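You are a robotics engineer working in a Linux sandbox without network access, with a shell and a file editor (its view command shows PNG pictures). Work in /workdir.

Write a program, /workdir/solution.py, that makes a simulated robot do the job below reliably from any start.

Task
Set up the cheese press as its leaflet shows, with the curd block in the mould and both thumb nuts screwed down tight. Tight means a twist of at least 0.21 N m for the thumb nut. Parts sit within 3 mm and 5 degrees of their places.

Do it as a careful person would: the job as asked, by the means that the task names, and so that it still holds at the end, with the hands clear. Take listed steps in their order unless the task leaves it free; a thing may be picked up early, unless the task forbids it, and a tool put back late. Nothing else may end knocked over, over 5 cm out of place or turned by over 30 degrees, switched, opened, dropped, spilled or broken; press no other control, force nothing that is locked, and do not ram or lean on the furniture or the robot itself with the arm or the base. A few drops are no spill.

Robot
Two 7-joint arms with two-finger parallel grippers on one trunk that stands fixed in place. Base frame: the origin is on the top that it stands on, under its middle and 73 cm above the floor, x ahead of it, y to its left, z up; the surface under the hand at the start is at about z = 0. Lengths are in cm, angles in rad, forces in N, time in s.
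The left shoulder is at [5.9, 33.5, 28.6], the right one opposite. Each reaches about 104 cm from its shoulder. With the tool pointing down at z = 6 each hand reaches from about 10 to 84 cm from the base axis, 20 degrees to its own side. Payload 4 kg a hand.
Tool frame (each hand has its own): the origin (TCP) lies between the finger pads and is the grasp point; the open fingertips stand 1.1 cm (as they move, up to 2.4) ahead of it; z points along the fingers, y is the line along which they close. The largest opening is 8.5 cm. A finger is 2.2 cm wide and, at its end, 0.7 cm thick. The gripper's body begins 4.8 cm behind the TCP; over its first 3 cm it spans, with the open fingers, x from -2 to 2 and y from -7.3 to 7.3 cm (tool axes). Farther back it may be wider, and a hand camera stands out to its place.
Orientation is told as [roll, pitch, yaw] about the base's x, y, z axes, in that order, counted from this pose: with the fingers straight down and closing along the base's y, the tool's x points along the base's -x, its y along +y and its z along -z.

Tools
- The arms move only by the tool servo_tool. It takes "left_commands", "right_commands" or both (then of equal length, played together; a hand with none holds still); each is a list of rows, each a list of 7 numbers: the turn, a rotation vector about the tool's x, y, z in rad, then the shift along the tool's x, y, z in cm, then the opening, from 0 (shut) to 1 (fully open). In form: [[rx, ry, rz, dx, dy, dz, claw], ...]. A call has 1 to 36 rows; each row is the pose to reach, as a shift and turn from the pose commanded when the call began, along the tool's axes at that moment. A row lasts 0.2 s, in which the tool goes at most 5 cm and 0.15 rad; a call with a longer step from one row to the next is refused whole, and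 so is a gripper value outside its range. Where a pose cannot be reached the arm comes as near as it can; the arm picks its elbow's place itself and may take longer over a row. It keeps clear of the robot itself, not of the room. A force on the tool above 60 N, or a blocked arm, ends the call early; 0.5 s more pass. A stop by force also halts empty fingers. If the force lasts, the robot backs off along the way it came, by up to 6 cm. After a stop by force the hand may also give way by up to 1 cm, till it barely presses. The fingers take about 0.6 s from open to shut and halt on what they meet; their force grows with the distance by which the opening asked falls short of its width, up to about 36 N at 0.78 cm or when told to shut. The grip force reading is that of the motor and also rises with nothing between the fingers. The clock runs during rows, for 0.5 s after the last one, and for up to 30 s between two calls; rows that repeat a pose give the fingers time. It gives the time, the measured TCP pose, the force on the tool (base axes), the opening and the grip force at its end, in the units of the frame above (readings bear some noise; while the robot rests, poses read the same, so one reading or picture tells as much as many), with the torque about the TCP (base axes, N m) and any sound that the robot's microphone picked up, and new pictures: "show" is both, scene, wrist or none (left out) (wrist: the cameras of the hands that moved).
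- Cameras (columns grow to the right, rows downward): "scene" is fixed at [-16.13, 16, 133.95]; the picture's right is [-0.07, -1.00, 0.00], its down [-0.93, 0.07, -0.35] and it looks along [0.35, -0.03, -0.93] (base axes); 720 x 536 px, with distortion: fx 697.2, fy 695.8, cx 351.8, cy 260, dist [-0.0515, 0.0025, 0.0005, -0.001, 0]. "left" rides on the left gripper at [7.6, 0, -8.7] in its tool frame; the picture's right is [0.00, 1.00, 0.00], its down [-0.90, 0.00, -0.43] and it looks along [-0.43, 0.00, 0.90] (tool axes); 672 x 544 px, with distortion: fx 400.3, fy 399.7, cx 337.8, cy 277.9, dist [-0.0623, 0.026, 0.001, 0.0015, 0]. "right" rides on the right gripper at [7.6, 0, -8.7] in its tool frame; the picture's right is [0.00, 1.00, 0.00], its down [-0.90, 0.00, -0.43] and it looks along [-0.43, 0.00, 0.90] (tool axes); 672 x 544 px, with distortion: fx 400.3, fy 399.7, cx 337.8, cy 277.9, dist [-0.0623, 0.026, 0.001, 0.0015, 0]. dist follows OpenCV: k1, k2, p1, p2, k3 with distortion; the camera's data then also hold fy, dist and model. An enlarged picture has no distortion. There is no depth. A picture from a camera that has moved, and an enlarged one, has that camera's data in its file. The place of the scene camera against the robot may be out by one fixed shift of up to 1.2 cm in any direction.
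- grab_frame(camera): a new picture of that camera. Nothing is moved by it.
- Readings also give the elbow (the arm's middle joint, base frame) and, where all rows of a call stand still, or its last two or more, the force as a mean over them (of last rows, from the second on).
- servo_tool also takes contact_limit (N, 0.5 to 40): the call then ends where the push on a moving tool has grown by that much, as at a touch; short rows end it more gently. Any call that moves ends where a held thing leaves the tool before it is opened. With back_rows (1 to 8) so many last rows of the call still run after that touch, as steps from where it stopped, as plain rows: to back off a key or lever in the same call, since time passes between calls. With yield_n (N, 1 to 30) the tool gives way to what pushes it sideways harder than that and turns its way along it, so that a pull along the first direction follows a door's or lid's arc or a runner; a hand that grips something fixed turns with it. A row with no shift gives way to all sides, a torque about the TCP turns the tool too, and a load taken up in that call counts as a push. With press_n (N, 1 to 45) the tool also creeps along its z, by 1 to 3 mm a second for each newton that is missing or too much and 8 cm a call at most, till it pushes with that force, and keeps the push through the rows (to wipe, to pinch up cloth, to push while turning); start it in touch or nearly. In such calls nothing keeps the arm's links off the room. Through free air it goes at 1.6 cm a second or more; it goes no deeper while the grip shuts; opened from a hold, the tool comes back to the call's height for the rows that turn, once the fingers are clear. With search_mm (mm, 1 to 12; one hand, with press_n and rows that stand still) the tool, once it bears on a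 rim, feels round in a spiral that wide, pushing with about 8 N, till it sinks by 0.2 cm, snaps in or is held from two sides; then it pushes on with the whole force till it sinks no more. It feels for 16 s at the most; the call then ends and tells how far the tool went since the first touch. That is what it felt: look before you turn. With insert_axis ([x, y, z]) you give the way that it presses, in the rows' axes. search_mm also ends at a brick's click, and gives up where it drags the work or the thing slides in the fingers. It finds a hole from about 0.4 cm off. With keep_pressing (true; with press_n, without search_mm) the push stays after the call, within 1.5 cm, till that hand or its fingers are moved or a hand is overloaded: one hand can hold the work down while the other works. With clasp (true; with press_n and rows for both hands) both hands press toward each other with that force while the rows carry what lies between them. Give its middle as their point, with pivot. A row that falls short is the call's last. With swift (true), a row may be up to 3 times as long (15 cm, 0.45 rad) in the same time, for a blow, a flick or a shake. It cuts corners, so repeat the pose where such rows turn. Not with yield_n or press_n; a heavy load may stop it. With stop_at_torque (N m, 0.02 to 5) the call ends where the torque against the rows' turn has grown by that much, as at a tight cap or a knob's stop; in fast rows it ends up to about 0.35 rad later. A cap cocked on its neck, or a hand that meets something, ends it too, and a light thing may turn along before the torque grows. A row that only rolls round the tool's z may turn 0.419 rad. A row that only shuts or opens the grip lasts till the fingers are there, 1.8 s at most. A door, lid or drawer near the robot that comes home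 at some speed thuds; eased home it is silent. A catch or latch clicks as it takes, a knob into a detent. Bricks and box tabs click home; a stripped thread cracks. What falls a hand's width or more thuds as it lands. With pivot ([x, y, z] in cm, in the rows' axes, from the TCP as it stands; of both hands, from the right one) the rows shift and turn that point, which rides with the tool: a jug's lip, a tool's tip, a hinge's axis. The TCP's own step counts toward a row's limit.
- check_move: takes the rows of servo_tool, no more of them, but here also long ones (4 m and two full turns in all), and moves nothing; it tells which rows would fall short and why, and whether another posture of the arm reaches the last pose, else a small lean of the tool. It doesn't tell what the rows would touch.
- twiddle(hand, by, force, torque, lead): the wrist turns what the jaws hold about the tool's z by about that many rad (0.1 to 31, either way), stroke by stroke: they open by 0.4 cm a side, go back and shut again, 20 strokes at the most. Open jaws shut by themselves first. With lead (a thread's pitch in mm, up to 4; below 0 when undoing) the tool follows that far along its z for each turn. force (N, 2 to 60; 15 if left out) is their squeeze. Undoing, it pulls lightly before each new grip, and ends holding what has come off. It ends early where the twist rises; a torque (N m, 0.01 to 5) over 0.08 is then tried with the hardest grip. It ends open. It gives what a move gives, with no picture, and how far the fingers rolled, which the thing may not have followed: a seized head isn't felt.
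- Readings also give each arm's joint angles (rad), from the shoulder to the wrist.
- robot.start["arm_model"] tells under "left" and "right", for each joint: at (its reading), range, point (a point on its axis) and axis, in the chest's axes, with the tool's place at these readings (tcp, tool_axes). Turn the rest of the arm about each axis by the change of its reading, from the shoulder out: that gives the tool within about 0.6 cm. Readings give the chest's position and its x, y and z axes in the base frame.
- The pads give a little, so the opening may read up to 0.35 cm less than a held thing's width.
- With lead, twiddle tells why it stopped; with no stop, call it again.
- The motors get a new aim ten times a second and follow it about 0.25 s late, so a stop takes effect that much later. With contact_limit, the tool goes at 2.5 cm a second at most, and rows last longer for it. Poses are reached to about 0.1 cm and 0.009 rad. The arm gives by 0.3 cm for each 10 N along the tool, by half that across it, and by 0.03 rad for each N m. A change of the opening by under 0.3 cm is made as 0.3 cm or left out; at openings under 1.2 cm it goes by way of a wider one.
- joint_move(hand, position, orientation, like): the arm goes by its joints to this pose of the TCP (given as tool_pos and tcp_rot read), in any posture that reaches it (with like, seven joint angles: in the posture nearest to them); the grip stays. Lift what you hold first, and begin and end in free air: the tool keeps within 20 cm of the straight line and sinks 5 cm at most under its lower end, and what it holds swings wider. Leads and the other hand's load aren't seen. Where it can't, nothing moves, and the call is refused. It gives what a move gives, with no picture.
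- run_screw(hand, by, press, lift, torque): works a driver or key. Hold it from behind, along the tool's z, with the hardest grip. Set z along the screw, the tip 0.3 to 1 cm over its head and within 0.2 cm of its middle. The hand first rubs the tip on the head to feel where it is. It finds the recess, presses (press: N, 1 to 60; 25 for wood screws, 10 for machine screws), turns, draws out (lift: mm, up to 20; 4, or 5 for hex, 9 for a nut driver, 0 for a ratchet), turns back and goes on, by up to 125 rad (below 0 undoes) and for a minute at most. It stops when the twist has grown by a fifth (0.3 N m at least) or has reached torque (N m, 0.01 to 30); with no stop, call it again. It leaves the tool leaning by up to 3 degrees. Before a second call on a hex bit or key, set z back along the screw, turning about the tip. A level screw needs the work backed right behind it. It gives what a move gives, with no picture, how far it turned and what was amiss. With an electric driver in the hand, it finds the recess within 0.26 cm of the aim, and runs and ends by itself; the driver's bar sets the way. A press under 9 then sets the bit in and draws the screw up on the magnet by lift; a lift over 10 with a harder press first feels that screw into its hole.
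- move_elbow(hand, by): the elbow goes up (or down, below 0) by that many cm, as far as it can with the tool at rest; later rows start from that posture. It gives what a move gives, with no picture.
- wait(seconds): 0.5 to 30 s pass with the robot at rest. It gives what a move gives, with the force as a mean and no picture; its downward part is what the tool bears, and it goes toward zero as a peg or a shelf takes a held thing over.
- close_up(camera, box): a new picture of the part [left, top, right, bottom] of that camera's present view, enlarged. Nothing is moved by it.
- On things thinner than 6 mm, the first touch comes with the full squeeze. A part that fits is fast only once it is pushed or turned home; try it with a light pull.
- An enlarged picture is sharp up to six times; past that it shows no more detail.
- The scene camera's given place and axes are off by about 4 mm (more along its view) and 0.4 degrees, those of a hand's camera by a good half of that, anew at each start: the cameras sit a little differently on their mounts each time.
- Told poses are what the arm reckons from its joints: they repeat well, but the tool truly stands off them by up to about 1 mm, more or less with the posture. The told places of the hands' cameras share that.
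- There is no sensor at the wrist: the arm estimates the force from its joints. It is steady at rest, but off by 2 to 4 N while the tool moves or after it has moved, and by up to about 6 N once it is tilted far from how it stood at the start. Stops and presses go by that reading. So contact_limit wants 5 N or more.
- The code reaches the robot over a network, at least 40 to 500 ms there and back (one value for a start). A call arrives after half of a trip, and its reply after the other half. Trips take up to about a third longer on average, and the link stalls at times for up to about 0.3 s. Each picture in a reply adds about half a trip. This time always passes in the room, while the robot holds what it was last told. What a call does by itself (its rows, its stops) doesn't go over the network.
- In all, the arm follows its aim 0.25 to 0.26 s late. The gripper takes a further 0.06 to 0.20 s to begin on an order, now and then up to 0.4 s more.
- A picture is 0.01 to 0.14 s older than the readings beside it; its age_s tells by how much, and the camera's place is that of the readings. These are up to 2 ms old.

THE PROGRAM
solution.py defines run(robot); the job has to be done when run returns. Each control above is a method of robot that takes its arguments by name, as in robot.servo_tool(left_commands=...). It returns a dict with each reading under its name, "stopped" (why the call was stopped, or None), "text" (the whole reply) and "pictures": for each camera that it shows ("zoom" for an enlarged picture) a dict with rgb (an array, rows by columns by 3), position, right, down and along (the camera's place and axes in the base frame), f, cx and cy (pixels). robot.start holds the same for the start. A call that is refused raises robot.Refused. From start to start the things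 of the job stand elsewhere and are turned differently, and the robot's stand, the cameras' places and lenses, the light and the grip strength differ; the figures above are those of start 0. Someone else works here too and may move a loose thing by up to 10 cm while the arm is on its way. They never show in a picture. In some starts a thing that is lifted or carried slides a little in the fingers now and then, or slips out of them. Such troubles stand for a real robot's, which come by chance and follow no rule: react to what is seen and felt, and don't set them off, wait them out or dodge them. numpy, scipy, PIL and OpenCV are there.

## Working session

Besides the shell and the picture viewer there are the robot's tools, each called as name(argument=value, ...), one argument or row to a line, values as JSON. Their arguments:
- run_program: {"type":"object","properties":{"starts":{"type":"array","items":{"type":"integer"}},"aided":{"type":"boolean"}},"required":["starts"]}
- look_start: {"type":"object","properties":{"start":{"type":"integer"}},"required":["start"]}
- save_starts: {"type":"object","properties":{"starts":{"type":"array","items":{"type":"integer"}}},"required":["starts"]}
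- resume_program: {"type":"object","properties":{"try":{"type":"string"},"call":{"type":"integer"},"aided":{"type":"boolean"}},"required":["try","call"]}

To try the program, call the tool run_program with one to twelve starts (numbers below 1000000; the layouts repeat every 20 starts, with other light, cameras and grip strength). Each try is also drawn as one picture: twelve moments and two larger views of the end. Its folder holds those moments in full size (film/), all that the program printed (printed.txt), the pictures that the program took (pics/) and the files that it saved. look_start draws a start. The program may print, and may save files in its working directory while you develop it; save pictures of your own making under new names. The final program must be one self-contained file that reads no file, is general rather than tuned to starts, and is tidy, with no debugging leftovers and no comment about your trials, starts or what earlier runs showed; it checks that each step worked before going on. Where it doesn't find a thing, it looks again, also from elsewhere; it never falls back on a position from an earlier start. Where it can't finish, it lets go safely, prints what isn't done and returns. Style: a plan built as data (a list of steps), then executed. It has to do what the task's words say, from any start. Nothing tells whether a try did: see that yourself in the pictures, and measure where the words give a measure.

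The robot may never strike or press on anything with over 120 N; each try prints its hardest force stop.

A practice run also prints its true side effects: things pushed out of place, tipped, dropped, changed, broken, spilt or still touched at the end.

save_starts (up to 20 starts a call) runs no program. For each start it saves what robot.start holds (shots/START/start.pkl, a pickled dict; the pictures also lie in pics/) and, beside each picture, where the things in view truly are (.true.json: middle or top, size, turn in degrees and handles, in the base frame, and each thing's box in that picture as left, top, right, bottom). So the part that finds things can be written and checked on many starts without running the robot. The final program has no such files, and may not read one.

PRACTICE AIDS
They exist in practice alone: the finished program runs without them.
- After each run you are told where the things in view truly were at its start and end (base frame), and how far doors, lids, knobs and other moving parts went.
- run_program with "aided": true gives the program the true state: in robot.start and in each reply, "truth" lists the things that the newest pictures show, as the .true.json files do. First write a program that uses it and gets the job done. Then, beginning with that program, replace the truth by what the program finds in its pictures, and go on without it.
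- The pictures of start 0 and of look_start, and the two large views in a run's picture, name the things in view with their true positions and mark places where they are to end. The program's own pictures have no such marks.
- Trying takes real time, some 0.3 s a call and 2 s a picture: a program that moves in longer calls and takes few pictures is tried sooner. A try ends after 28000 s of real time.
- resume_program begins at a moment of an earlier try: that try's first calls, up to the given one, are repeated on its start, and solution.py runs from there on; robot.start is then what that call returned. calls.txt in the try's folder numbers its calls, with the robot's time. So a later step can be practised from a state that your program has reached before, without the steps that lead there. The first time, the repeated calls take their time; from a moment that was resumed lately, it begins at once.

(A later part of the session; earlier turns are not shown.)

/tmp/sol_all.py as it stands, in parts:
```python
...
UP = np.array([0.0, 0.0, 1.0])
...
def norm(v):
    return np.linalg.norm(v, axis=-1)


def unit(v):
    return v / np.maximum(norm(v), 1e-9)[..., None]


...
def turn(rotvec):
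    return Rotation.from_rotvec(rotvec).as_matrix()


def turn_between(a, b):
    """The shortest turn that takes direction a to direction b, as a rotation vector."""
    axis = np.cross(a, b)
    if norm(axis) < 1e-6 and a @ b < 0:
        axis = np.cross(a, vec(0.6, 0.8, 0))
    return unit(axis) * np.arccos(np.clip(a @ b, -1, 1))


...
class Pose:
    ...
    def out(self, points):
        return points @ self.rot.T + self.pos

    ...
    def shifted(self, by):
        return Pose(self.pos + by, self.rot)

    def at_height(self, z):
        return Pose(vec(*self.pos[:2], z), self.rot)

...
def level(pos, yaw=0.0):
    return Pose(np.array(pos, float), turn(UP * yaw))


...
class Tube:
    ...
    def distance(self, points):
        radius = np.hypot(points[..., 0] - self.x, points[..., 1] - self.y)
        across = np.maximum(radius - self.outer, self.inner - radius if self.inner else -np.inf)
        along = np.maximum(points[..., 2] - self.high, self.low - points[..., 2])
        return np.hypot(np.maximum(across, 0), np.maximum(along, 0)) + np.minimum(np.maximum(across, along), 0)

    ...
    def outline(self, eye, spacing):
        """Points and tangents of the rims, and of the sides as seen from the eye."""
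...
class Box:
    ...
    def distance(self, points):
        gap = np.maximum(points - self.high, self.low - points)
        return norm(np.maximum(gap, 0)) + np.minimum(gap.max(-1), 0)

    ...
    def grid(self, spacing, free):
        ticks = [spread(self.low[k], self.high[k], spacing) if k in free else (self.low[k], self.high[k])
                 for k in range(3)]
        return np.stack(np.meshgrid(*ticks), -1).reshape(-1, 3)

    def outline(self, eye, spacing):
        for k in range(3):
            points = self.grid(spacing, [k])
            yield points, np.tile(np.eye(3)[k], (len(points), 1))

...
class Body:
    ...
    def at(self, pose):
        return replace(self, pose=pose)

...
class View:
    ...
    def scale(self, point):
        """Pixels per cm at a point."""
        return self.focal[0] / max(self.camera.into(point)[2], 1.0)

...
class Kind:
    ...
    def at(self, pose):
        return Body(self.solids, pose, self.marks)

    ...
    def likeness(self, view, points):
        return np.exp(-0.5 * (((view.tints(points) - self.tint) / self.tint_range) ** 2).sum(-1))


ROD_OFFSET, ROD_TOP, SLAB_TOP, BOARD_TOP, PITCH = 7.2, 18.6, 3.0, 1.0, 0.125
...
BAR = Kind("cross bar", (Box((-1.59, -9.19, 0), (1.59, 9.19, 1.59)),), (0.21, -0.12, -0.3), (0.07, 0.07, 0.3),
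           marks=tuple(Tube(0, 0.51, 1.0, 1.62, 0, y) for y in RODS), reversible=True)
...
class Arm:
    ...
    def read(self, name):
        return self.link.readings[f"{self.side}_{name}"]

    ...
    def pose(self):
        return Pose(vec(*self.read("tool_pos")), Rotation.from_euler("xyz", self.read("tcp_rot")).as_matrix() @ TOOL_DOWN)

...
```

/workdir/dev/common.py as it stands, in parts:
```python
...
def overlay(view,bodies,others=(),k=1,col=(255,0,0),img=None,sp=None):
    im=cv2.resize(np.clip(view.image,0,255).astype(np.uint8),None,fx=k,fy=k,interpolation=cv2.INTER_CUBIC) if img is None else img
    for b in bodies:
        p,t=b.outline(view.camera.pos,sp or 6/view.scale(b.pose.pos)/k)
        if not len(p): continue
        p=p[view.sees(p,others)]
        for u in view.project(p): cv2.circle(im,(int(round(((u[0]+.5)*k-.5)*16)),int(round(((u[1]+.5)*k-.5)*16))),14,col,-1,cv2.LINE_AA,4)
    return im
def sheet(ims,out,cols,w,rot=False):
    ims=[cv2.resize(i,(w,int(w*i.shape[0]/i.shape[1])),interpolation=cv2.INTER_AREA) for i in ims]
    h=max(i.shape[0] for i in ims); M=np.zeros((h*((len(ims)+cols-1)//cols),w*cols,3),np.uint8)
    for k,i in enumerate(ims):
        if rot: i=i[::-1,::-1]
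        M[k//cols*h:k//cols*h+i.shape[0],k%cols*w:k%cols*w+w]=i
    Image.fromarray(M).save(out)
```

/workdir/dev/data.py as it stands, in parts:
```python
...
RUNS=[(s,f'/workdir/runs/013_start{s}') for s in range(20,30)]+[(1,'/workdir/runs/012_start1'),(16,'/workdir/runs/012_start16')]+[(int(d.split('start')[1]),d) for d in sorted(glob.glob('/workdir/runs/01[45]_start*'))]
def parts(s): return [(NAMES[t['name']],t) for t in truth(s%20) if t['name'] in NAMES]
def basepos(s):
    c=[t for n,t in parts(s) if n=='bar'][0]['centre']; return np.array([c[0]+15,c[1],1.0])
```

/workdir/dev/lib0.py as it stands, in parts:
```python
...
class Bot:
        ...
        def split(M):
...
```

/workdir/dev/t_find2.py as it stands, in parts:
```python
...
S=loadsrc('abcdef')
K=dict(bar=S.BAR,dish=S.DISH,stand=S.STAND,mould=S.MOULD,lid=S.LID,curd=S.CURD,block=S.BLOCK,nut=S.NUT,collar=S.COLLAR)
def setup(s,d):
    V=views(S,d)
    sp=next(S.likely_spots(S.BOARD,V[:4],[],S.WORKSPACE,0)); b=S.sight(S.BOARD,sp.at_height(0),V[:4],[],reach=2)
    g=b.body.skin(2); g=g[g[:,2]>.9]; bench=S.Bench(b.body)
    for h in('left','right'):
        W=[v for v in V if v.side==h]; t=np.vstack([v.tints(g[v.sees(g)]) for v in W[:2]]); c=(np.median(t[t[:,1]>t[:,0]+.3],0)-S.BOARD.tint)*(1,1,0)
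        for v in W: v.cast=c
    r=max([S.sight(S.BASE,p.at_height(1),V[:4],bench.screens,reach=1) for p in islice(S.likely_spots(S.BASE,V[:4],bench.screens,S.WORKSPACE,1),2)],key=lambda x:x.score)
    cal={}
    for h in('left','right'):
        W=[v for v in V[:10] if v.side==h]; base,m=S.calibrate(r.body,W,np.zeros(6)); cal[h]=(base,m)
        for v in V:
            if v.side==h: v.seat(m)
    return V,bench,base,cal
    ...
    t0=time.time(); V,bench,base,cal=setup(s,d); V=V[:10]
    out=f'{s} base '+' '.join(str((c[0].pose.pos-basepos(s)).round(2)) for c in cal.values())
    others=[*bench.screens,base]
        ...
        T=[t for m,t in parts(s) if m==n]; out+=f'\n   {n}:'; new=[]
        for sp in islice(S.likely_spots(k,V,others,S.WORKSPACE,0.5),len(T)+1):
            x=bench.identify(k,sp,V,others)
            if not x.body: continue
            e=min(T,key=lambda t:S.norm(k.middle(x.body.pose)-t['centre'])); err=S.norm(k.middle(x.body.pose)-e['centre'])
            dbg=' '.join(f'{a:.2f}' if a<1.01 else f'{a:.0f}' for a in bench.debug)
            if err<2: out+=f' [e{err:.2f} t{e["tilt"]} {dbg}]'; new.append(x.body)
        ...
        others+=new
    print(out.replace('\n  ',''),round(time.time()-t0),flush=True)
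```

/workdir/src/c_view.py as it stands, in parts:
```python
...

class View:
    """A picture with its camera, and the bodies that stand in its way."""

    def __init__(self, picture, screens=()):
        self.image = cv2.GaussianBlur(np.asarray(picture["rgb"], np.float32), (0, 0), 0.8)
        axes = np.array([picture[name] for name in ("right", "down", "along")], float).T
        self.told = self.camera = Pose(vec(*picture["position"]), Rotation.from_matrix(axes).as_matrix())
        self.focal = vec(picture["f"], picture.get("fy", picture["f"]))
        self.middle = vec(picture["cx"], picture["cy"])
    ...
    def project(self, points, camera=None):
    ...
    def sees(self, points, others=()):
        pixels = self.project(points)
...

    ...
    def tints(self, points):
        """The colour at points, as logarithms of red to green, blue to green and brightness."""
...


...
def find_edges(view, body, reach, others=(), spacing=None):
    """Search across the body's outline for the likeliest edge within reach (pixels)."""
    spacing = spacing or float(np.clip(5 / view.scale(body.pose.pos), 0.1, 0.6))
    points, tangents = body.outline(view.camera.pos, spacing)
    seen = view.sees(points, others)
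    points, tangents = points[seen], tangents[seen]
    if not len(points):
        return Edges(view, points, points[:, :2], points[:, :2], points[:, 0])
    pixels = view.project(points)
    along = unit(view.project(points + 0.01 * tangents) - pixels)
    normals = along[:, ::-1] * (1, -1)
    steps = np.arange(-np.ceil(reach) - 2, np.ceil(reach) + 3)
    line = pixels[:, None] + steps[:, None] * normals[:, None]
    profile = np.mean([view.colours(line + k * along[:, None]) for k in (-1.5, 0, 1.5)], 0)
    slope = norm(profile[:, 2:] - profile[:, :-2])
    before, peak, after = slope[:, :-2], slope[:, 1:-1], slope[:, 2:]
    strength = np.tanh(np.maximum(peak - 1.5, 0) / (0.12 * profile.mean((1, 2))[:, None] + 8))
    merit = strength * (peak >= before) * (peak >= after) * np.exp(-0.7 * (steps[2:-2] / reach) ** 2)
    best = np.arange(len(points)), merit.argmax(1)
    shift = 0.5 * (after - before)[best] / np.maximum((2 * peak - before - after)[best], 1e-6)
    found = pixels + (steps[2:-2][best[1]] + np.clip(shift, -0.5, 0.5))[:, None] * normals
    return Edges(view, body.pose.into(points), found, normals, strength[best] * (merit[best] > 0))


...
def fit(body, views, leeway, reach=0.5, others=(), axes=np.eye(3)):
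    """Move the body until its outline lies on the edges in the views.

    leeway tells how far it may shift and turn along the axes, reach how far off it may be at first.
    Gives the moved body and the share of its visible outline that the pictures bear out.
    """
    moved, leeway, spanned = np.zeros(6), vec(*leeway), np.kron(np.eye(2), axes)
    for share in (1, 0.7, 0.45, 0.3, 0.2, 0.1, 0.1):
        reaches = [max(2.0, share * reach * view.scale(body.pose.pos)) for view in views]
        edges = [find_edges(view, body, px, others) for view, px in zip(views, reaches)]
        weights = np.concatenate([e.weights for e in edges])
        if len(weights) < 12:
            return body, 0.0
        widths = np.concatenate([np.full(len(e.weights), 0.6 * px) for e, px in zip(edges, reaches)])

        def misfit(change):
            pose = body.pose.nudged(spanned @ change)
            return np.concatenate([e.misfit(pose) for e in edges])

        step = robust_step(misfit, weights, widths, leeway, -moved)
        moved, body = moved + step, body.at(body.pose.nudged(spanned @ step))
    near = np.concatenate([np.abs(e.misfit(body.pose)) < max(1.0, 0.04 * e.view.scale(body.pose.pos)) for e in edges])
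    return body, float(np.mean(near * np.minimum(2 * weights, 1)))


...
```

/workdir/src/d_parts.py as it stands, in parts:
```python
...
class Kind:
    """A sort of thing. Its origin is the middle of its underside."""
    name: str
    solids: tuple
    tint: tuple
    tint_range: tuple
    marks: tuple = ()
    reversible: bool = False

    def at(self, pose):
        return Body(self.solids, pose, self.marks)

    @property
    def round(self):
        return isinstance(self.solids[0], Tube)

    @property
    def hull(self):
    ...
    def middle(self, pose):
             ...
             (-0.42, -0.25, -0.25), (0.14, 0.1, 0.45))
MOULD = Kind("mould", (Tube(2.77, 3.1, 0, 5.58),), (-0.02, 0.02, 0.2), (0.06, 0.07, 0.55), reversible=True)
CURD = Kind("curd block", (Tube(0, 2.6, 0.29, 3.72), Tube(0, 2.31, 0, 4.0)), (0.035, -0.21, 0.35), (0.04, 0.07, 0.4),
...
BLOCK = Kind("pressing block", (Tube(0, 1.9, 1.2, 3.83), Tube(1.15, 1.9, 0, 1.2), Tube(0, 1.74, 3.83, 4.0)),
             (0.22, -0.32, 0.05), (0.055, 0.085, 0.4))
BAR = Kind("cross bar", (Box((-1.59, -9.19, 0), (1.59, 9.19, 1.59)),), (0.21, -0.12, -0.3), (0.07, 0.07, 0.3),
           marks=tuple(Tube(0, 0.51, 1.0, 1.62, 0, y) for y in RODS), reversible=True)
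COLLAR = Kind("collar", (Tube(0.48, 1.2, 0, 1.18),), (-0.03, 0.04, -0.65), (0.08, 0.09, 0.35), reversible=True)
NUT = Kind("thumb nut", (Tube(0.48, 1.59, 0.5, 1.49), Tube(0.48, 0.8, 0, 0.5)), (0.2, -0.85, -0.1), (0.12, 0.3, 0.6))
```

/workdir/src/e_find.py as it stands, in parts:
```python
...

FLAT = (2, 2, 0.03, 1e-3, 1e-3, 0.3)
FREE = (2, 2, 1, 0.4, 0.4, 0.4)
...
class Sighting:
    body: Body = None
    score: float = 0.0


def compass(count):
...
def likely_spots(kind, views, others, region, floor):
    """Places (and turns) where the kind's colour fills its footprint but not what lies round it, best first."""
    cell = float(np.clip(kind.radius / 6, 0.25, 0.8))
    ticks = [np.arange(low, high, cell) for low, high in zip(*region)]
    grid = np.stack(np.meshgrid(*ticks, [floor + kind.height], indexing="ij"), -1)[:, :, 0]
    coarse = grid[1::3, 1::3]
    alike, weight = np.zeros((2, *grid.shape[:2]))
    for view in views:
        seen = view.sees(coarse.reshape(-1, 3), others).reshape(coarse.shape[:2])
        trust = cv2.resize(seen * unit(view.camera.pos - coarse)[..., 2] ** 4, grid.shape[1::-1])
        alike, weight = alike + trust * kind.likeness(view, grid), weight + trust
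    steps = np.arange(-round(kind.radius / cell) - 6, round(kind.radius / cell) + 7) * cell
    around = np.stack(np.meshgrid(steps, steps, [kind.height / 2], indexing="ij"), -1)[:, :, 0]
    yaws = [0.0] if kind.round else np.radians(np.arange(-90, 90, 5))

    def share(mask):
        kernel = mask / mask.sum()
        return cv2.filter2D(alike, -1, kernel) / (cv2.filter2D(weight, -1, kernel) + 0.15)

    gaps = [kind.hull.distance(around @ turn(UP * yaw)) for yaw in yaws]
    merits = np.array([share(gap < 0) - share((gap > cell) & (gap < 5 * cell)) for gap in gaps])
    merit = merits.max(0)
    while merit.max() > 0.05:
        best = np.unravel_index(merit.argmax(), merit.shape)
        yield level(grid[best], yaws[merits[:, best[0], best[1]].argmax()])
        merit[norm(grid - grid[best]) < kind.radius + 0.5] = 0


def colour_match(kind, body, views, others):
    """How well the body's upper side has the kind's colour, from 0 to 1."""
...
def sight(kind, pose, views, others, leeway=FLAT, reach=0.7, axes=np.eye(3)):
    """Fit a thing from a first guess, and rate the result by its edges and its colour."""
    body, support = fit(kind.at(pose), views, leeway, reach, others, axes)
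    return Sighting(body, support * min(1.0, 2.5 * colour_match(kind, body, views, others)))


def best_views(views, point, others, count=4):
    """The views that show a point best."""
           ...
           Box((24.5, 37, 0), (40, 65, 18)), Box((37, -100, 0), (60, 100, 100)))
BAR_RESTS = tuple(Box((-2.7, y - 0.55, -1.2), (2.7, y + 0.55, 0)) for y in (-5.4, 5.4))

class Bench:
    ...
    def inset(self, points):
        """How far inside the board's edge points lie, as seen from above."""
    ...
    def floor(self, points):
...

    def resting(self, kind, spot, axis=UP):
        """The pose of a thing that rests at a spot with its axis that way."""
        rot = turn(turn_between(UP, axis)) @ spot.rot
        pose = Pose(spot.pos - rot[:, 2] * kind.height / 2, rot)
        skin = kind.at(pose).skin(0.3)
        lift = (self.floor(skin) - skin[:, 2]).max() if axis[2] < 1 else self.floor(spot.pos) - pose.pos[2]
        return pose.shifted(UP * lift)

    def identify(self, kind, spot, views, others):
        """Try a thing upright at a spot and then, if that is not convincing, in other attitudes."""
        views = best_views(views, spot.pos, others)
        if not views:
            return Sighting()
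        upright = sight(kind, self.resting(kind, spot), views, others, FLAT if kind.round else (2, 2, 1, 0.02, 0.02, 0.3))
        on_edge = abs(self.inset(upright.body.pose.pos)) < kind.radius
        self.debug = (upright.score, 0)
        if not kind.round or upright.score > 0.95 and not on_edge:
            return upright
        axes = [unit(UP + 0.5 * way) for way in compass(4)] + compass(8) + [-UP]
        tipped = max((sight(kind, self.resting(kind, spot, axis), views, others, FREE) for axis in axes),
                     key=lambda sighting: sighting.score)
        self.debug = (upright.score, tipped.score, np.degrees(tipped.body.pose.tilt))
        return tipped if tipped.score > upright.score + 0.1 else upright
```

```bash
cd /workdir; python - <<'E'
s=open('src/c_view.py').read()
s=s.replace('''    Gives the moved body and the share of its visible outline that the pictures bear out.
''','''    Gives the moved body and, for each visible point of its outline, how well the pictures bear it out.
''').replace('return body, 0.0\n','return body, np.zeros(1)\n').replace('return body, float(np.mean(near * np.minimum(2 * weights, 1)))','return body, near * np.minimum(2 * weights, 1)')
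open('src/c_view.py','w').write(s)
s=open('src/e_find.py').read()
s=s.replace('''    body: Body = None
    score: float = 0.0
''','''    """A fitted body, the share of its outline that was borne out, and the size of that outline."""
    body: Body = None
    score: float = 0.0
    extent: int = 0

    @property
    def evidence(self):
        return (self.score - 0.25) * self.extent
''')
s=s.replace('''        seen = view.sees(coarse.reshape(-1, 3), others).reshape(coarse.shape[:2])
        trust = cv2.resize(seen * unit(view.camera.pos - coarse)[..., 2] ** 4, grid.shape[1::-1])
''','''        rays = unit(view.camera.pos - coarse)
        behind = coarse - rays * kind.height / rays[..., 2:]
        seen = view.sees(behind.reshape(-1, 3), others).reshape(coarse.shape[:2])
        trust = cv2.resize(seen * rays[..., 2] ** 4, grid.shape[1::-1])
''')
s=s.replace("return Sighting(body, support * min(1.0, 2.5 * colour_match(kind, body, views, others)))","return Sighting(body, support.mean() * min(1.0, 2.5 * colour_match(kind, body, views, others)), len(support))")
s=s[:s.index('    def identify')]+'''    def identify(self, kind, spot, views, others):
        """The attitude in which a thing at a spot best explains the views."""
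        views = best_views(views, spot.pos, others)
        if not views:
            return Sighting()
        if not kind.round:
            return max((sight(kind, self.resting(kind, spot).shifted(UP * z), views, others, (2, 2, 1, 0.02, 0.02, 0.3))
                        for z in (0, 1.2)), key=lambda sighting: sighting.evidence)
        best = sight(kind, self.resting(kind, spot), views, others)
        self.debug = [best.score]
        axes = []
        if abs(self.inset(best.body.pose.pos)) < kind.radius or best.score < 0.45:
            axes += [unit(UP + 0.5 * way) for way in compass(4)]
        if kind.rolls:
            axes += [-UP] * (not kind.reversible) + compass(12) * bool(best.score < 0.6)
        needed = best.evidence + 0.07 * best.extent
        for axis in axes:
            tipped = sight(kind, self.resting(kind, spot, axis), views, others, FREE)
            skin = tipped.body.skin(0.3)
            if tipped.evidence > needed and abs((skin[:, 2] - self.floor(skin)).min()) < 0.6:
                best, needed = tipped, tipped.evidence
        self.debug += [best.score, np.degrees(best.body.pose.tilt) + 1.02]
        return best
'''
open('src/e_find.py','w').write(s)
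s=open('src/d_parts.py').read()
s=s.replace("    reversible: bool = False\n","    reversible: bool = False\n    rolls: bool = False\n")
s=s.replace("(0.06, 0.07, 0.55), reversible=True)","(0.06, 0.07, 0.55), reversible=True, rolls=True)").replace("            reversible=True)","            reversible=True, rolls=True)").replace("(0.055, 0.085, 0.4))","(0.055, 0.085, 0.4), rolls=True)").replace("(0.08, 0.09, 0.35), reversible=True)","(0.08, 0.09, 0.35), reversible=True, rolls=True)").replace("(0.12, 0.3, 0.6))","(0.12, 0.3, 0.6), rolls=True)")
open('src/d_parts.py','w').write(s)
E
cat > /tmp/x.py <<'E'
import sys; sys.path.insert(0,'/workdir/dev')
from t_find2 import *
V=views(S,'runs/013_start24')
for sp in islice(S.likely_spots(S.BOARD,V[:4],[],S.WORKSPACE,0),3): print(sp.pos,sp.yaw,S.sight(S.BOARD,sp.at_height(0),V[:4],[],reach=2).score)
ims=[]
for s,d in((20,'runs/013_start20'),(25,'runs/013_start25'),(47,'runs/014_start47')):
    V,bench,base,cal=setup(s,d); V=V[:10]; t=[t for n,t in parts(s) if n=='block'][0]; oth=[*bench.screens,base]
    sp=next(S.likely_spots(S.BLOCK,V,oth,S.WORKSPACE,.5)); x=bench.identify(S.BLOCK,sp,V,oth); W=S.best_views(V,sp.pos,oth)
    print(s,t['centre'],sp.pos,S.BLOCK.middle(x.body.pose),x.body.pose.axis,x.score,S.colour_match(S.BLOCK,x.body,W,oth))
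    for v in W:
        c=(v.project(np.array([t['centre']]))[0]*4).astype(int); im=cv2.copyMakeBorder(overlay(v,[x.body],k=4,sp=.3),150,150,150,150,cv2.BORDER_CONSTANT); ims.append(im[c[1]:c[1]+300,c[0]:c[0]+300]); print('   ',v.tints(np.array([t['centre']])).round(2))
sheet(ims,'dev/m0.png',4,300)
E
python /tmp/x.py
```

```text
[31.8  8.8  1. ] 0.0 0.7003228
[ 31.8 -32.    1. ] 0.0 0.34794983
[31.8 49.6  1. ] 0.0 0.37387764
20 [57.5, -15.8, 1.9] [ 56.2        -15.66666667   4.5       ] [ 56.74932206 -15.60221116   2.16187826] [ 0.24709634  0.10054781 -0.9637601 ] 0.39632434 0.5406628767583571
    [[ 0.22 -0.34 -0.  ]]
    [[ 0.27 -0.39 -0.1 ]]
    [[ 0.26 -0.36 -0.1 ]]
    [[ 0.28 -0.37 -0.13]]
25 [52.6, -15.6, 1.9] [ 51.76666667 -15.98333333   4.5       ] [ 52.16798001 -15.92782485   2.48659122] [-0.06372726 -0.35317125  0.93338572] 0.40040463 0.5021478618151666
    [[ 0.22 -0.33  0.03]]
    [[ 0.21 -0.33  0.16]]
    [[ 0.27 -0.38 -0.03]]
    [[ 0.29 -0.37 -0.28]]
47 [56.8, -20.4, 1.9] [ 55.56666667 -20.41666667   4.5       ] [ 56.03934112 -20.62082113   1.99833215] [ 8.04124078e-06 -1.39826894e-05  1.00000000e+00] 0.3322049 0.5825917936201495
    [[ 0.22 -0.31  0.2 ]]
    [[ 0.25 -0.36 -0.07]]
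    [[ 0.25 -0.37 -0.2 ]]
    [[ 0.28 -0.38 -0.13]]
```

View /workdir/dev/m0.png

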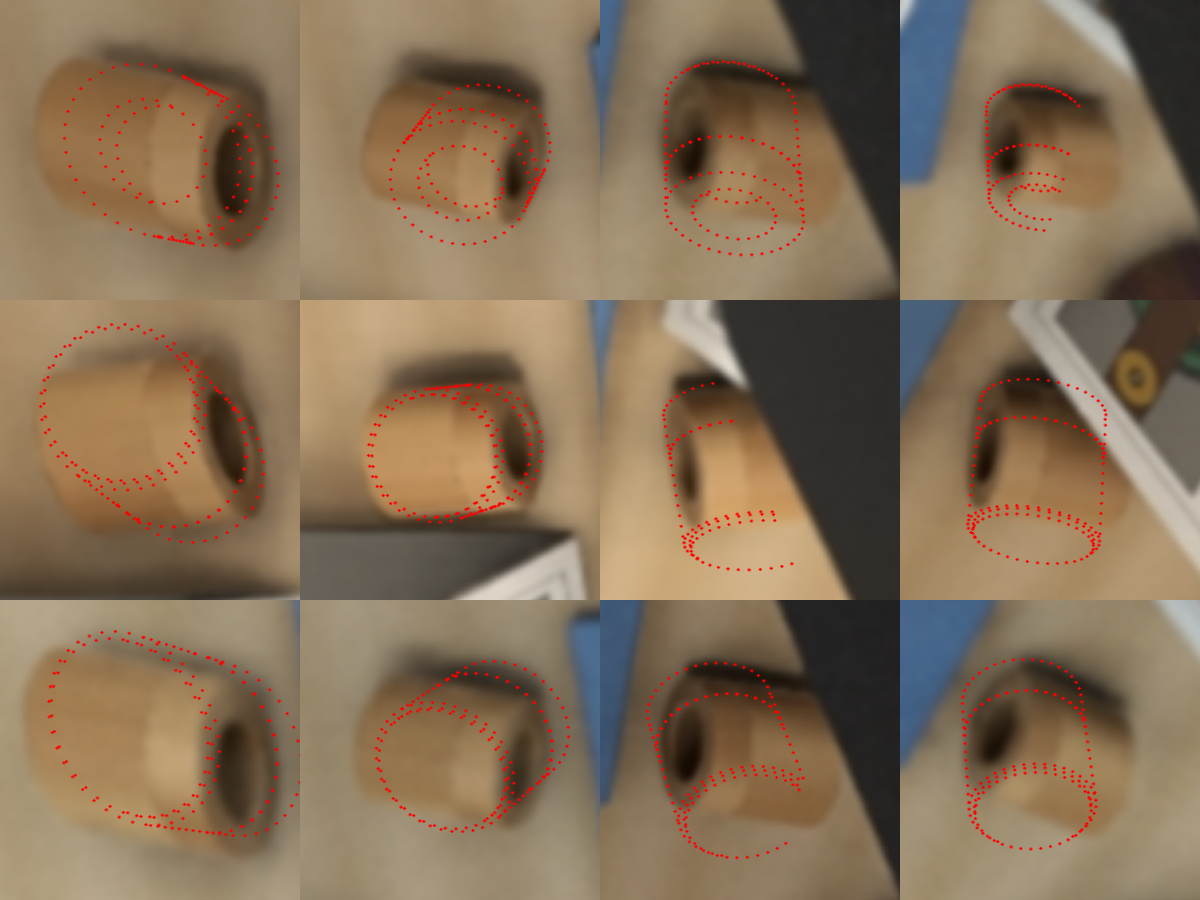

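```bash
cd /workdir; python - <<'E'
s=open('src/c_view.py').read()
s=s.replace('''    slope = norm(profile[:, 2:] - profile[:, :-2])
''','''    change = profile[:, 2:] - profile[:, :-2]
    slope = norm(change + HUE_GAIN * (change - change.mean(2, keepdims=True)))
''').replace('class View:','HUE_GAIN = 1.5\n\n\nclass View:')
open('src/c_view.py','w').write(s)
s=open('src/e_find.py').read()
s=s.replace("[floor + kind.height], indexing","[floor + kind.height * (0.55 if kind.round else 1)], indexing")
s=s.replace("behind = coarse - rays * kind.height / rays[..., 2:]","behind = coarse - rays * (coarse[..., 2:] - floor) / rays[..., 2:]")
s=s.replace("tipped = sight(kind, self.resting(kind, spot, axis), views, others, FREE)","tipped = sight(kind, self.resting(kind, spot, axis), views, others, FREE if axis[2] > 0 else FLAT)")
s=s.replace("FLAT = (2, 2, 0.03, 1e-3, 1e-3, 0.3)","FLAT = (2, 2, 0.01, 1e-3, 1e-3, 0.3)")
open('src/e_find.py','w').write(s)
s=open('dev/t_find2.py').read()
s=s.replace("g[:,2]>.9","g[:,2]>.7").replace("f'{a:.2f}' if a<1.01 else f'{a:.0f}'","f'{a*100:.0f}' if a<1.01 else f't{a-1:.0f}'").replace('''f' [e{err:.2f} t{e["tilt"]} {dbg}]\'''','''f' [{err:.2f} {"T%d "%e["tilt"] if e["tilt"] else ""}{dbg}]\'''').replace("    print(out.replace('\\n  ','')","    print(out.replace('\\n  ','').replace(' t0','')")
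s=s.replace("x=bench.identify(k,sp,V,others)","x=bench.identify(k,sp,V,others)\n            if not k.round: bench.debug=[x.score]")
open('dev/t_find2.py','w').write(s)
E
export OMP_NUM_THREADS=1 OPENBLAS_NUM_THREADS=1; (timeout 550 python dev/t_find2.py 0 2 > /tmp/o0 2>&1 & timeout 550 python dev/t_find2.py 1 2 > /tmp/o1 2>&1; wait); cat /tmp/o0 /tmp/o1
```

```text
20 base [-0.02  0.06  0.01] [-0.03  0.02 -0.09] bar: [0.07 95] (F 48) dish: [0.25 42 42] stand: [0.02 84 84] (F 9 9) mould: lid: [0.07 63 63] (F 8 14 t27) curd: [0.09 79 79] (F 13 22 t90) block: [0.13 T91 27 77 t90] (F 8 17 t30) nut: [0.08 72 72] [0.07 83 83] collar: [0.10 94 94] [0.04 93 93] 11
22 base [-0.08  0.02 -0.04] [-0.1 -0.   0. ] bar: [0.07 95] (F 50) dish: [0.22 46 46] stand: [0.09 83 83] (F 6 6) mould: lid: [0.10 61 61] (F 9 9) curd: [0.08 76 76] (F 9 9) block: [0.10 58 58] (F 11 11) nut: [0.09 77 77] [0.35 25 52 t18] collar: [0.08 81 81] [0.06 88 88] 11
24 base [ 0.08 -0.   -0.01] [ 0.04  0.   -0.04] bar: [0.08 96] (F 46) dish: [0.30 38 38] (F 17 17) stand: [0.07 88 88] (F 8 8) mould: lid: [0.05 66 66] (F 14 14) curd: [0.08 76 76] (F 9 17 t90) block: [0.08 63 63] (F 23 23) nut: [0.13 76 76] [0.26 T16 48 48] collar: [0.09 93 93] [0.09 97 97] 11
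26 base [-0.02 -0.11  0.07] [-0.08 -0.02 -0.03] bar: [0.09 83] (F 36) dish: [0.14 41 41] stand: [0.10 80 80] (F 6 6) mould: lid: [0.09 52 52] (F 16 16) curd: [0.22 52 69] (F 8 8) block: [0.09 55 55] (F 10 17 t24) nut: [0.09 73 73] [0.11 63 63] collar: [0.08 97 97] [0.18 84 84] (F 27 27) 13
28 base [ 0.01 -0.08  0.02] [-0.04 -0.04  0.01] bar: [0.06 95] (F 31) dish: [0.13 60 60] (F 18 18) stand: [0.10 76 76] (F 5 5) mould: lid: [0.13 58 58] (F 11 11) curd: [0.04 79 79] (F 13 13) block: [0.08 67 67] (F 7 7) nut: [0.10 80 80] [0.06 64 64] collar: [0.06 95 95] [0.09 86 86] 9
1 base [-0.13 -0.03  0.01] [ 0.03 -0.01  0.03] bar: [0.10 62] (F 30) dish: [0.14 60 60] stand: [0.09 77 77] (F 6 6) mould: lid: [0.10 60 60] (F 8 8) curd: [0.02 72 72] (F 8 8) block: [0.05 59 59] (F 52 52) nut: [0.16 T15 48 74 t16] [0.12 31 56 t7] collar: [0.11 73 73] [0.11 85 85] (F 26 54 t90) 13
31 base [ 0.1  -0.14 -0.02] [-0.   -0.02  0.06] bar: [0.08 57] (F 31) dish: [0.21 60 60] stand: [0.07 65 65] (F 10 10) mould: lid: [0.09 54 54] (F 18 26 t32) curd: [0.12 T20 27 79 t20] (F 13 13) block: [0.00 56 56] (F 57 57) nut: [0.06 65 65] [0.02 38 76 t2] collar: [0.02 80 80] [0.11 74 74] (F 22 22) 14
36 base [-0.04 -0.05  0.  ] [-0.12 -0.02 -0.02] bar: [0.16 85] (F 33) dish: [0.14 43 43] stand: [0.11 84 84] (F 9 9) mould: lid: [0.11 58 58] (F 9 9) curd: [0.03 81 81] (F 11 11) block: [0.09 63 63] [1.94 11 31 t37] nut: [0.13 T40 42 89 t38] [0.41 26 54 t19] collar: [0.15 89 89] [0.08 90 90] (F 23 37 t39) 14
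47 base [-0.12 -0.04  0.  ] [-0.06 -0.03  0.  ] bar: [0.09 87] (F 44) dish: [0.32 40 40] stand: [0.11 84 84] (F 7 7) mould: lid: [0.10 61 61] (F 11 11) curd: [0.06 76 76] (F 9 21 t36) block: [0.10 T90 37 80 t90] (F 14 14) nut: [0.07 63 63] [0.08 71 71] collar: [0.03 89 89] [0.08 91 91] (F 23 23) 11
21 base [ 0.   -0.07 -0.02] [ 0.08 -0.1  -0.01] bar: [0.06 89] (F 40) dish: [0.09 59 59] stand: [0.08 80 80] (F 5 5) mould: lid: [0.08 66 66] (F 11 11) curd: [0.02 77 77] (F 12 26 t33) block: [0.01 62 62] (F 10 10) nut: [0.14 T15 50 80 t16] [0.05 33 64 t2] collar: [0.09 91 91] [0.03 95 95] (F 19 30 t36) 13
23 base [ 0.08 -0.02  0.02] [ 0.07 -0.06  0.03] bar: [0.13 98] (F 50) dish: [0.12 62 62] (F 25 25) stand: [0.09 88 88] (F 7 7) mould: lid: [0.11 60 60] (F 12 12) curd: [0.09 72 72] (F 11 21 t90) block: [0.09 47 58 t180] (F 44 44) nut: [0.12 69 69] [0.53 24 51 t20] collar: [0.10 93 93] [0.11 83 83] (F 23 23) 14
25 base [-0.05 -0.04 -0.03] [-0.06 -0.02 -0.03] bar: [0.06 95] (F 49) dish: [0.11 42 42] stand: [0.07 89 89] (F 5 5) mould: lid: [0.09 65 65] (F 13 13) curd: [0.07 74 74] (F 11 20 t90) block: [0.10 T90 36 75 t90] (F 11 19 t90) nut: [0.03 T14 47 82 t14] [0.08 88 88] collar: [0.04 93 93] [0.06 96 96] (F 19 28 t34) 13
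27 base [-0.17 -0.09  0.01] [-0.02 -0.04 -0.02] bar: [0.17 58] (F 25) dish: [0.47 34 34] stand: [0.15 73 73] (F 6 6) mould: lid: [0.09 52 52] (F 11 11) curd: [0.05 69 69] (F 6 19 t35) block: [0.06 T90 32 81 t90] (F 13 22 t21) nut: [0.08 60 60] [0.06 60 60] collar: [0.19 69 69] [0.02 73 73] (F 17 26 t14) 12
29 base [-0.08  0.02 -0.07] [-0.04  0.04  0.03] bar: [0.08 92] (F 43) dish: [0.08 54 54] stand: [0.06 79 79] (F 6 6) mould: lid: [0.11 64 64] (F 7 7) curd: [0.09 79 79] (F 10 21 t30) block: [0.07 64 64] (F 11 11) nut: [0.11 68 68] [0.13 79 79] collar: [0.10 95 95] [0.10 89 89] (F 21 21) 10
16 base [ 0.04 -0.09  0.01] [-0.03 -0.03  0.06] bar: [0.15 71] (F 33) dish: [0.22 35 35] stand: [0.11 82 82] (F 6 6) mould: lid: [0.08 62 62] (F 9 9) curd: [0.07 76 76] (F 13 13) block: [0.06 60 60] [1.97 10 27 t46] nut: [0.15 T40 44 81 t38] [0.11 63 63] collar: [0.07 93 93] [0.09 78 78] (F 31 74 t90) 12
35 base [-0.13 -0.09  0.03] [-0.07 -0.01 -0.01] bar: [0.12 93] (F 40) dish: [0.15 61 61] stand: [0.13 86 86] (F 5 13 t28) mould: lid: [0.12 57 57] (F 10 10) curd: [0.25 T17 34 81 t17] (F 12 12) block: [0.08 62 62] (F 10 10) nut: [0.09 60 60] [0.41 16 44 t18] collar: [0.10 86 86] [0.10 86 86] 11
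38 base [ 0.07  0.   -0.06] [ 0.04 -0.01 -0.03] bar: [0.09 99] (F 54) dish: [0.33 51 51] stand: [0.06 87 87] (F 5 5) mould: lid: [0.07 66 66] (F 13 13) curd: [0.12 34 76] (F 15 30 t35) block: [0.09 65 65] (F 44 63 t24) nut: [0.12 66 66] [0.35 24 55 t22] collar: [0.08 99 99] [0.12 96 96] (F 22 22) 12
```

```bash
cd /workdir; cat > dev/t_show.py <<'E'
import sys; sys.path.insert(0,'/workdir/dev')
from t_find2 import *
R=dict(RUNS); ims=[]
for arg in sys.argv[1:]:
    s,n,i=arg.split(':'); s=int(s); k=K[n]
    V,bench,base,cal=setup(s,R[s]); V=V[:10]; oth=[*bench.screens,base]
    for m in K:
        if m==n: break
        oth+=[K[m].at(S.level((*t['centre'][:2],t['foot_top_z'][0]))) for a,t in parts(s) if a==m]
    sp=list(islice(S.likely_spots(k,V,oth,S.WORKSPACE,.5),int(i)+1))[-1]; x=bench.identify(k,sp,V,oth); W=S.best_views(V,sp.pos,oth)
    print(arg,[t['centre'] for a,t in parts(s) if a==n],sp.pos.round(1),k.middle(x.body.pose).round(2),round(x.score,2),round(S.colour_match(k,x.body,W,oth),2))
    for v in (W*4)[:4]:
        z=max(2,int(100/(k.radius*v.scale(sp.pos)))); c=(v.project(k.middle(x.body.pose)[None])[0]*z).astype(int); im=cv2.copyMakeBorder(overlay(v,[x.body],k=z,sp=k.radius/5),150,150,150,150,cv2.BORDER_CONSTANT); ims.append(im[c[1]:c[1]+300,c[0]:c[0]+300])
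sheet(ims,'/workdir/dev/m0.png',8,220)
E
python dev/t_show.py 22:nut:1 23:nut:1 36:nut:1 27:dish:0 24:dish:0 16:collar:2 23:block:0 31:block:1
```

```text
Traceback (most recent call last):
  File "/workdir/dev/t_show.py", line 11, in <module>
    print(arg,[t['centre'] for a,t in parts(s) if a==n],sp.pos.round(1),k.middle(x.body.pose).round(2),round(x.score,2),round(S.colour_match(k,x.body,W,oth),2))
                                                                                 ^^^^^^^^^^^
AttributeError: 'NoneType' object has no attribute 'pose'
```

View /workdir/dev/m0.png

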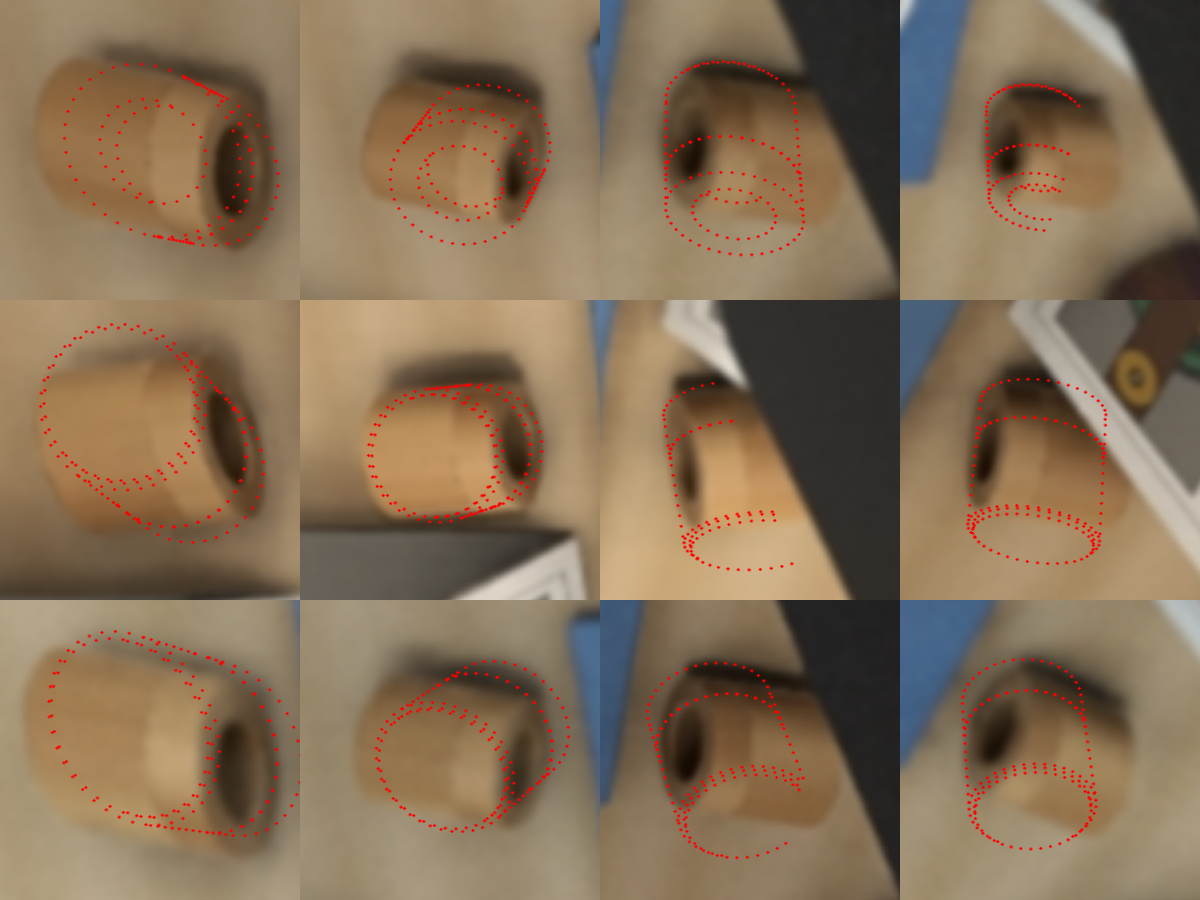

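```bash
cd /workdir; cat > /tmp/x.py <<'E'
import sys; sys.path.insert(0,'/workdir/dev')
from t_find2 import *
V,bench,base,cal=setup(22,'runs/013_start22'); V=V[:10]; oth=[*bench.screens,base]
for k in (S.MOULD,S.NUT): print([sp.pos.round(1) for sp in islice(S.likely_spots(k,V,oth,S.WORKSPACE,.5),5)])
print([(n,t['centre']) for n,t in parts(22) if n in('mould','nut','lid')])
E
python /tmp/x.py
```

```text
[array([43.8, 20.6,  3.6]), array([43.8,  7.7,  3.6]), array([43.8, 17. ,  3.6]), array([37.1, 20.6,  3.6]), array([43.8, 13.4,  3.6])]
[array([ 14.9, -12.6,   1.3]), array([36.9, -0.4,  1.3]), array([23.7, -6.5,  1.3]), array([34.8, -0.6,  1.3]), array([35.1, -2.8,  1.3])]
[('mould', [49.6, -0.6, 3.8]), ('lid', [36.5, -1.5, 2.4]), ('nut', [24.2, -6.0, 1.8]), ('nut', [15.1, -12.6, 0.8])]
```

```bash
cd /workdir; python - <<'E'
s=open('src/e_find.py').read()
a=s.index('    grid = np.stack(np.meshgrid(*ticks'); b=s.index('    steps = np.arange(-round(kind.radius')
s=s[:a]+'''    ground = np.stack(np.meshgrid(*ticks, [0.0], indexing="ij"), -1)[:, :, 0]
    ground[..., 2] = floor(ground)
    rise = kind.height * (0.7 if kind.round else 1)
    grid, coarse = ground + UP * rise, ground[1::3, 1::3] + UP * rise
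    alike, weight = np.zeros((2, *grid.shape[:2]))
    for view in views:
        rays = unit(view.camera.pos - coarse)
        behind = coarse - rays * (rise - 0.3) / rays[..., 2:]
        seen = view.sees(behind.reshape(-1, 3), others).reshape(coarse.shape[:2])
        trust = cv2.resize(seen * rays[..., 2] ** 4, grid.shape[1::-1])
        alike, weight = alike + trust * kind.likeness(view, grid), weight + trust
'''+s[b:]
s=s.replace('''    merit = merits.max(0)
''','''    merit = merits.max(0)
    for other in others:
        merit[other.distance(grid) < 0.6 * kind.radius * kind.round] = 0
''')
a=s.index('    def resting'); 
s=s[:a]+'''    def resting(self, kind, spot, axis):
        """The pose of a thing that rests at a spot with its axis that way."""
        rot = turn(turn_between(UP, axis)) @ spot.rot
        pose = Pose(spot.pos - rot[:, 2] * kind.height / 2, rot)
        skin = kind.at(pose).skin(0.3)
        return pose.shifted(UP * (self.floor(skin) - skin[:, 2]).max())

    def identify(self, kind, spot, views, others):
        """The attitude in which a thing at a spot best explains the views."""
        views = best_views(views, spot.pos, others)
        if not views:
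            return Sighting()
        on_edge = abs(self.inset(spot.pos)) < kind.radius + 0.5
        heights = (0, BOARD_TOP, BOARD_TOP + REST_HEIGHT) if kind is BAR else (0, BOARD_TOP) if on_edge else [self.floor(spot.pos)]
        best = max((sight(kind, spot.at_height(z), views, others, reach=reach) for z in heights for reach in (0.5, 1.1)),
                   key=lambda sighting: sighting.evidence)
        self.debug = [best.score]
        axes = []
        if on_edge or best.score < 0.4:
            axes += [unit(UP + 0.5 * way) for way in compass(4)]
        if kind.rolls:
            axes += [-UP] * (not kind.reversible) + compass(12) * bool(best.score < 0.55)
        needed = best.evidence + 0.07 * best.extent
        for axis in axes:
            tipped = sight(kind, self.resting(kind, spot, axis), views, others, FREE if axis[2] > 0 else FLAT, 0.9)
            skin = tipped.body.skin(0.3)
            if tipped.evidence > needed and abs((skin[:, 2] - self.floor(skin)).min()) < 0.6:
                best, needed = tipped, tipped.evidence
        self.debug += [best.score, np.degrees(best.body.pose.tilt) + 1.02]
        return best
'''
s=s.replace("BAR_RESTS = tuple(Box((-2.7, y - 0.55, -1.2)","REST_HEIGHT = 1.2\nBAR_RESTS = tuple(Box((-2.7, y - 0.55, -REST_HEIGHT)")
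open('src/e_find.py','w').write(s)
for f in ('dev/t_find2.py','dev/t_show.py'):
    s=open(f).read()
    s=s.replace("S.WORKSPACE,0))","S.WORKSPACE,lambda p:0))").replace("S.WORKSPACE,1)","S.WORKSPACE,bench.floor)").replace("S.WORKSPACE,0.5)","S.WORKSPACE,bench.floor)").replace("S.WORKSPACE,.5)","S.WORKSPACE,bench.floor)").replace("\n            if not k.round: bench.debug=[x.score]","")
    s=s.replace("curd=S.CURD,block=S.BLOCK,nut=S.NUT,collar=S.COLLAR","nut=S.NUT,curd=S.CURD,block=S.BLOCK,collar=S.COLLAR")
    s=s.replace("f'{a*100:.0f}' if a<1.01 else f't{a-1:.0f}' for a in bench.debug","f'{a*100:.0f}' if a<1.01 else f't{a-1:.0f}' for a in (bench.debug[1:] if bench.debug[0]==bench.debug[1] else bench.debug)").replace("out=f'{s} base '+' '.join(str((c[0].pose.pos-basepos(s)).round(2)) for c in cal.values())","out=f'{s}'")
    open(f,'w').write(s)
E
export OMP_NUM_THREADS=1 OPENBLAS_NUM_THREADS=1; (timeout 550 python dev/t_find2.py 0 2 > /tmp/o0 2>&1 & timeout 550 python dev/t_find2.py 1 2 > /tmp/o1 2>&1; wait); cat /tmp/o0 /tmp/o1; python dev/t_show.py 27:dish:0 24:dish:0 16:collar:2 23:block:0 31:bar:0 22:mould:0
```

```text
20 bar: [0.05 95] (F 49) dish: [0.06 53] (F 12) stand: [0.02 84] (F 9) mould: [0.09 89] (F 17) lid: [0.08 70] (F 11) nut: [0.08 72] [0.07 83] (F 42) curd: [0.09 79] (F 13 21 t90) block: [0.12 T91 30 75 t90] (F 9 16 t39) collar: [0.04 93] [0.10 94] (F 10) 18
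22 bar: [0.06 95] (F 29) dish: [0.15 53] (F 23) stand: [0.09 83] (F 5) mould: [0.12 84] (F 13) lid: [0.11 67] (F 9) nut: [0.09 77] [0.09 69] (F 40) curd: [0.08 76] (F 11) block: [0.10 58] (F 11 19 t41) collar: [0.06 88] [0.09 81] (F 10) 15
24 bar: [0.09 96] (F 26 35 t38) dish: [0.07 59] (F 15) stand: [0.07 88] (F 5) mould: (F 16) [0.08 91] lid: [0.05 71] (F 15) nut: [0.13 76] [0.11 T16 48 88 t16] (F 36 47 t21) curd: [0.08 77] (F 10 21 t35) block: [0.08 63] (F 22) collar: [0.09 93] [0.09 97] (F 25 55 t90) 15
26 bar: [0.09 83] (F 37) dish: [0.13 62] (F 11) stand: [0.10 81] (F 9) mould: [0.09 65] (F 19 33 t90) lid: [0.09 52] (F 16) nut: [0.11 62] [0.09 73] [1.95 27] curd: [0.22 52 70 t1] [1.78 45] block: [0.09 55] (F 12 19 t14) collar: [0.08 98] [0.18 85] (F 25 63 t90) 15
28 bar: [0.06 95] (F 31) dish: [0.13 60] (F 16 23 t31) stand: [0.10 76] (F 5) mould: [0.04 80] (F 14 22 t24) lid: [0.13 58] (F 11) nut: [0.10 80] [0.06 64] (F 43 50 t90) curd: [0.04 79] [1.58 39] block: [0.08 67] (F 10) collar: [0.06 95] [0.09 86] (F 10) 17
1 bar: [0.10 62] (F 27) dish: [0.14 60] stand: [0.09 77] (F 7) mould: lid: [0.10 61] (F 12) nut: [0.15 T15 48 76 t16] [0.08 66] [1.87 15 28 t33] curd: [0.02 72] (F 11) block: [0.07 65] (F 51) collar: [0.11 73] [0.11 85] (F 27 54 t90) 18
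31 bar: [0.08 57] (F 28) dish: [0.22 61] (F 12) stand: [0.11 70] (F 15) mould: [0.10 70] (F 17) lid: [0.09 55] (F 17 32 t29) nut: [0.06 65] [0.05 69] (F 36 47 t90) curd: [0.12 T20 36 80 t20] (F 14) block: [0.01 56] (F 59) collar: [0.02 80] [0.11 74] (F 10) 21
36 bar: [0.08 88] (F 32) dish: [0.11 60] (F 16) stand: [0.11 84] (F 10) mould: (F 15) [0.05 79] lid: [0.13 65] (F 7) nut: [0.13 T40 42 89 t38] [0.06 70] (F 7) curd: [0.07 79] (F 10) block: [0.09 63] (F 43 59 t90) collar: [0.08 90] [0.15 89] (F 26 63 t90) 19
47 bar: [0.09 87] (F 27) dish: [0.16 57] (F 13) stand: [0.11 84] (F 13) mould: [0.10 88] (F 14) lid: [0.10 61] (F 13) nut: [0.07 63] [0.08 71] (F 13) curd: [0.06 76] (F 9 22 t43) block: [0.10 T90 37 80 t90] (F 16) collar: [0.03 88] [0.08 91] (F 11) 22
21 bar: [0.07 89] (F 41) dish: [0.10 61] (F 17) stand: [0.08 80] (F 7) mould: (F 13 34 t90) [0.07 86] lid: [0.08 69] (F 11) nut: [0.14 T15 50 80 t16] [0.07 68] [1.99 20 34 t19] curd: [0.01 76] (F 12) block: [0.01 67] (F 10) collar: [0.09 91] [0.03 95] (F 27 74 t90) 17
23 bar: [0.10 98] (F 33) dish: [0.12 62] (F 24) stand: [0.09 88] (F 5) mould: [0.09 81] (F 15) lid: [0.11 60] (F 13 23 t42) nut: [0.12 69] [0.12 69] (F 39 53 t90) curd: [0.09 72] (F 9) block: [0.10 61] (F 44) collar: [0.10 94] [0.11 83] (F 11) 15
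25 bar: [0.05 95] (F 45) dish: [0.13 63] (F 15 22 t24) stand: [0.07 89] (F 5) mould: (F 13) [0.05 90] lid: [0.09 65] (F 12) nut: [0.03 T14 47 82 t14] [0.08 88] (F 31 53 t20) curd: [0.09 77] (F 9) block: [0.10 T90 37 75 t90] (F 14) collar: [0.04 93] [0.06 97] (F 0 33 t90) 16
27 bar: [0.18 58] (F 23) dish: [0.17 52] (F 12) stand: [0.15 73] (F 12) mould: [0.17 69] (F 14) lid: [0.09 53] (F 11) nut: [0.08 60] [0.06 60] (F 14) curd: [0.05 69] (F 6) block: [0.06 T90 32 81 t90] (F 14) collar: [0.19 69] [0.02 73] (F 9) 18
29 bar: [0.06 92] (F 43) dish: [0.08 54] (F 20) stand: [0.06 79] (F 4) mould: (F 13) [0.12 86] lid: [0.11 64] (F 7) nut: [0.11 68] [0.13 78] (F 9) curd: [0.09 79] (F 11 25 t44) block: [0.07 64] (F 11 18 t14) collar: [0.10 90] [0.10 95] (F 23 55 t90) 17
16 bar: [0.10 76] (F 32) dish: [0.11 55] (F 15) stand: [0.11 82] (F 6) mould: (F 17 35 t90) [0.06 84] lid: [0.06 68] (F 7) nut: [0.14 63] [0.15 T40 44 81 t38] (F 8) curd: [0.05 73] (F 13) block: [0.06 60] (F 46 58 t180) collar: [0.09 78] [0.07 93] (F 21 58 t90) 19
35 bar: [0.12 92] (F 14) dish: [0.15 61] (F 20) stand: [0.11 86] (F 6) mould: [0.14 77] (F 15) lid: [0.12 57] (F 10) nut: [0.32 59 70 t13] [0.09 62] (F 35) curd: [0.25 T17 36 81 t17] (F 15) block: [0.08 63] (F 9) collar: [0.08 81] [0.10 86] (F 28 46 t90) 20
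38 bar: [0.09 98] (F 52) dish: [0.33 50] (F 19) stand: [0.06 87] (F 8) mould: [0.10 85] (F 14) lid: [0.07 66] (F 13) nut: [0.12 66] [0.12 77] (F 8) curd: [0.09 76] (F 17) block: [0.09 66] (F 45 54 t90) collar: [0.12 96] [0.08 99] (F 16 38 t90) 20
27:dish:0 [[47.7, 29.6, 1.9]] [47.8 29.6  2.3] [47.6  29.47  1.89] 0.52 0.86
24:dish:0 [[39.5, 29.0, 1.9]] [39.8 29.6  2.3] [39.53 28.94  1.89] 0.59 0.83
16:collar:2 [[30.7, 29.8, 1.6], [17.7, 2.8, 0.6]] [ 51.2 -42.2   0.8] [ 51.   -41.37   1.2 ] 0.58 0.57
23:block:0 [[53.2, -14.9, 3.0]] [ 53.7 -14.7   2.8] [ 53.28 -14.95   3.  ] 0.61 0.8
31:bar:0 [[20.5, 14.0, 3.0]] [19.8 13.6  2.6] [20.53 13.92  3.  ] 0.57 0.68
22:mould:0 [[49.6, -0.6, 3.8]] [49.  -0.1  4.9] [49.5  -0.53  3.79] 0.84 0.72
```

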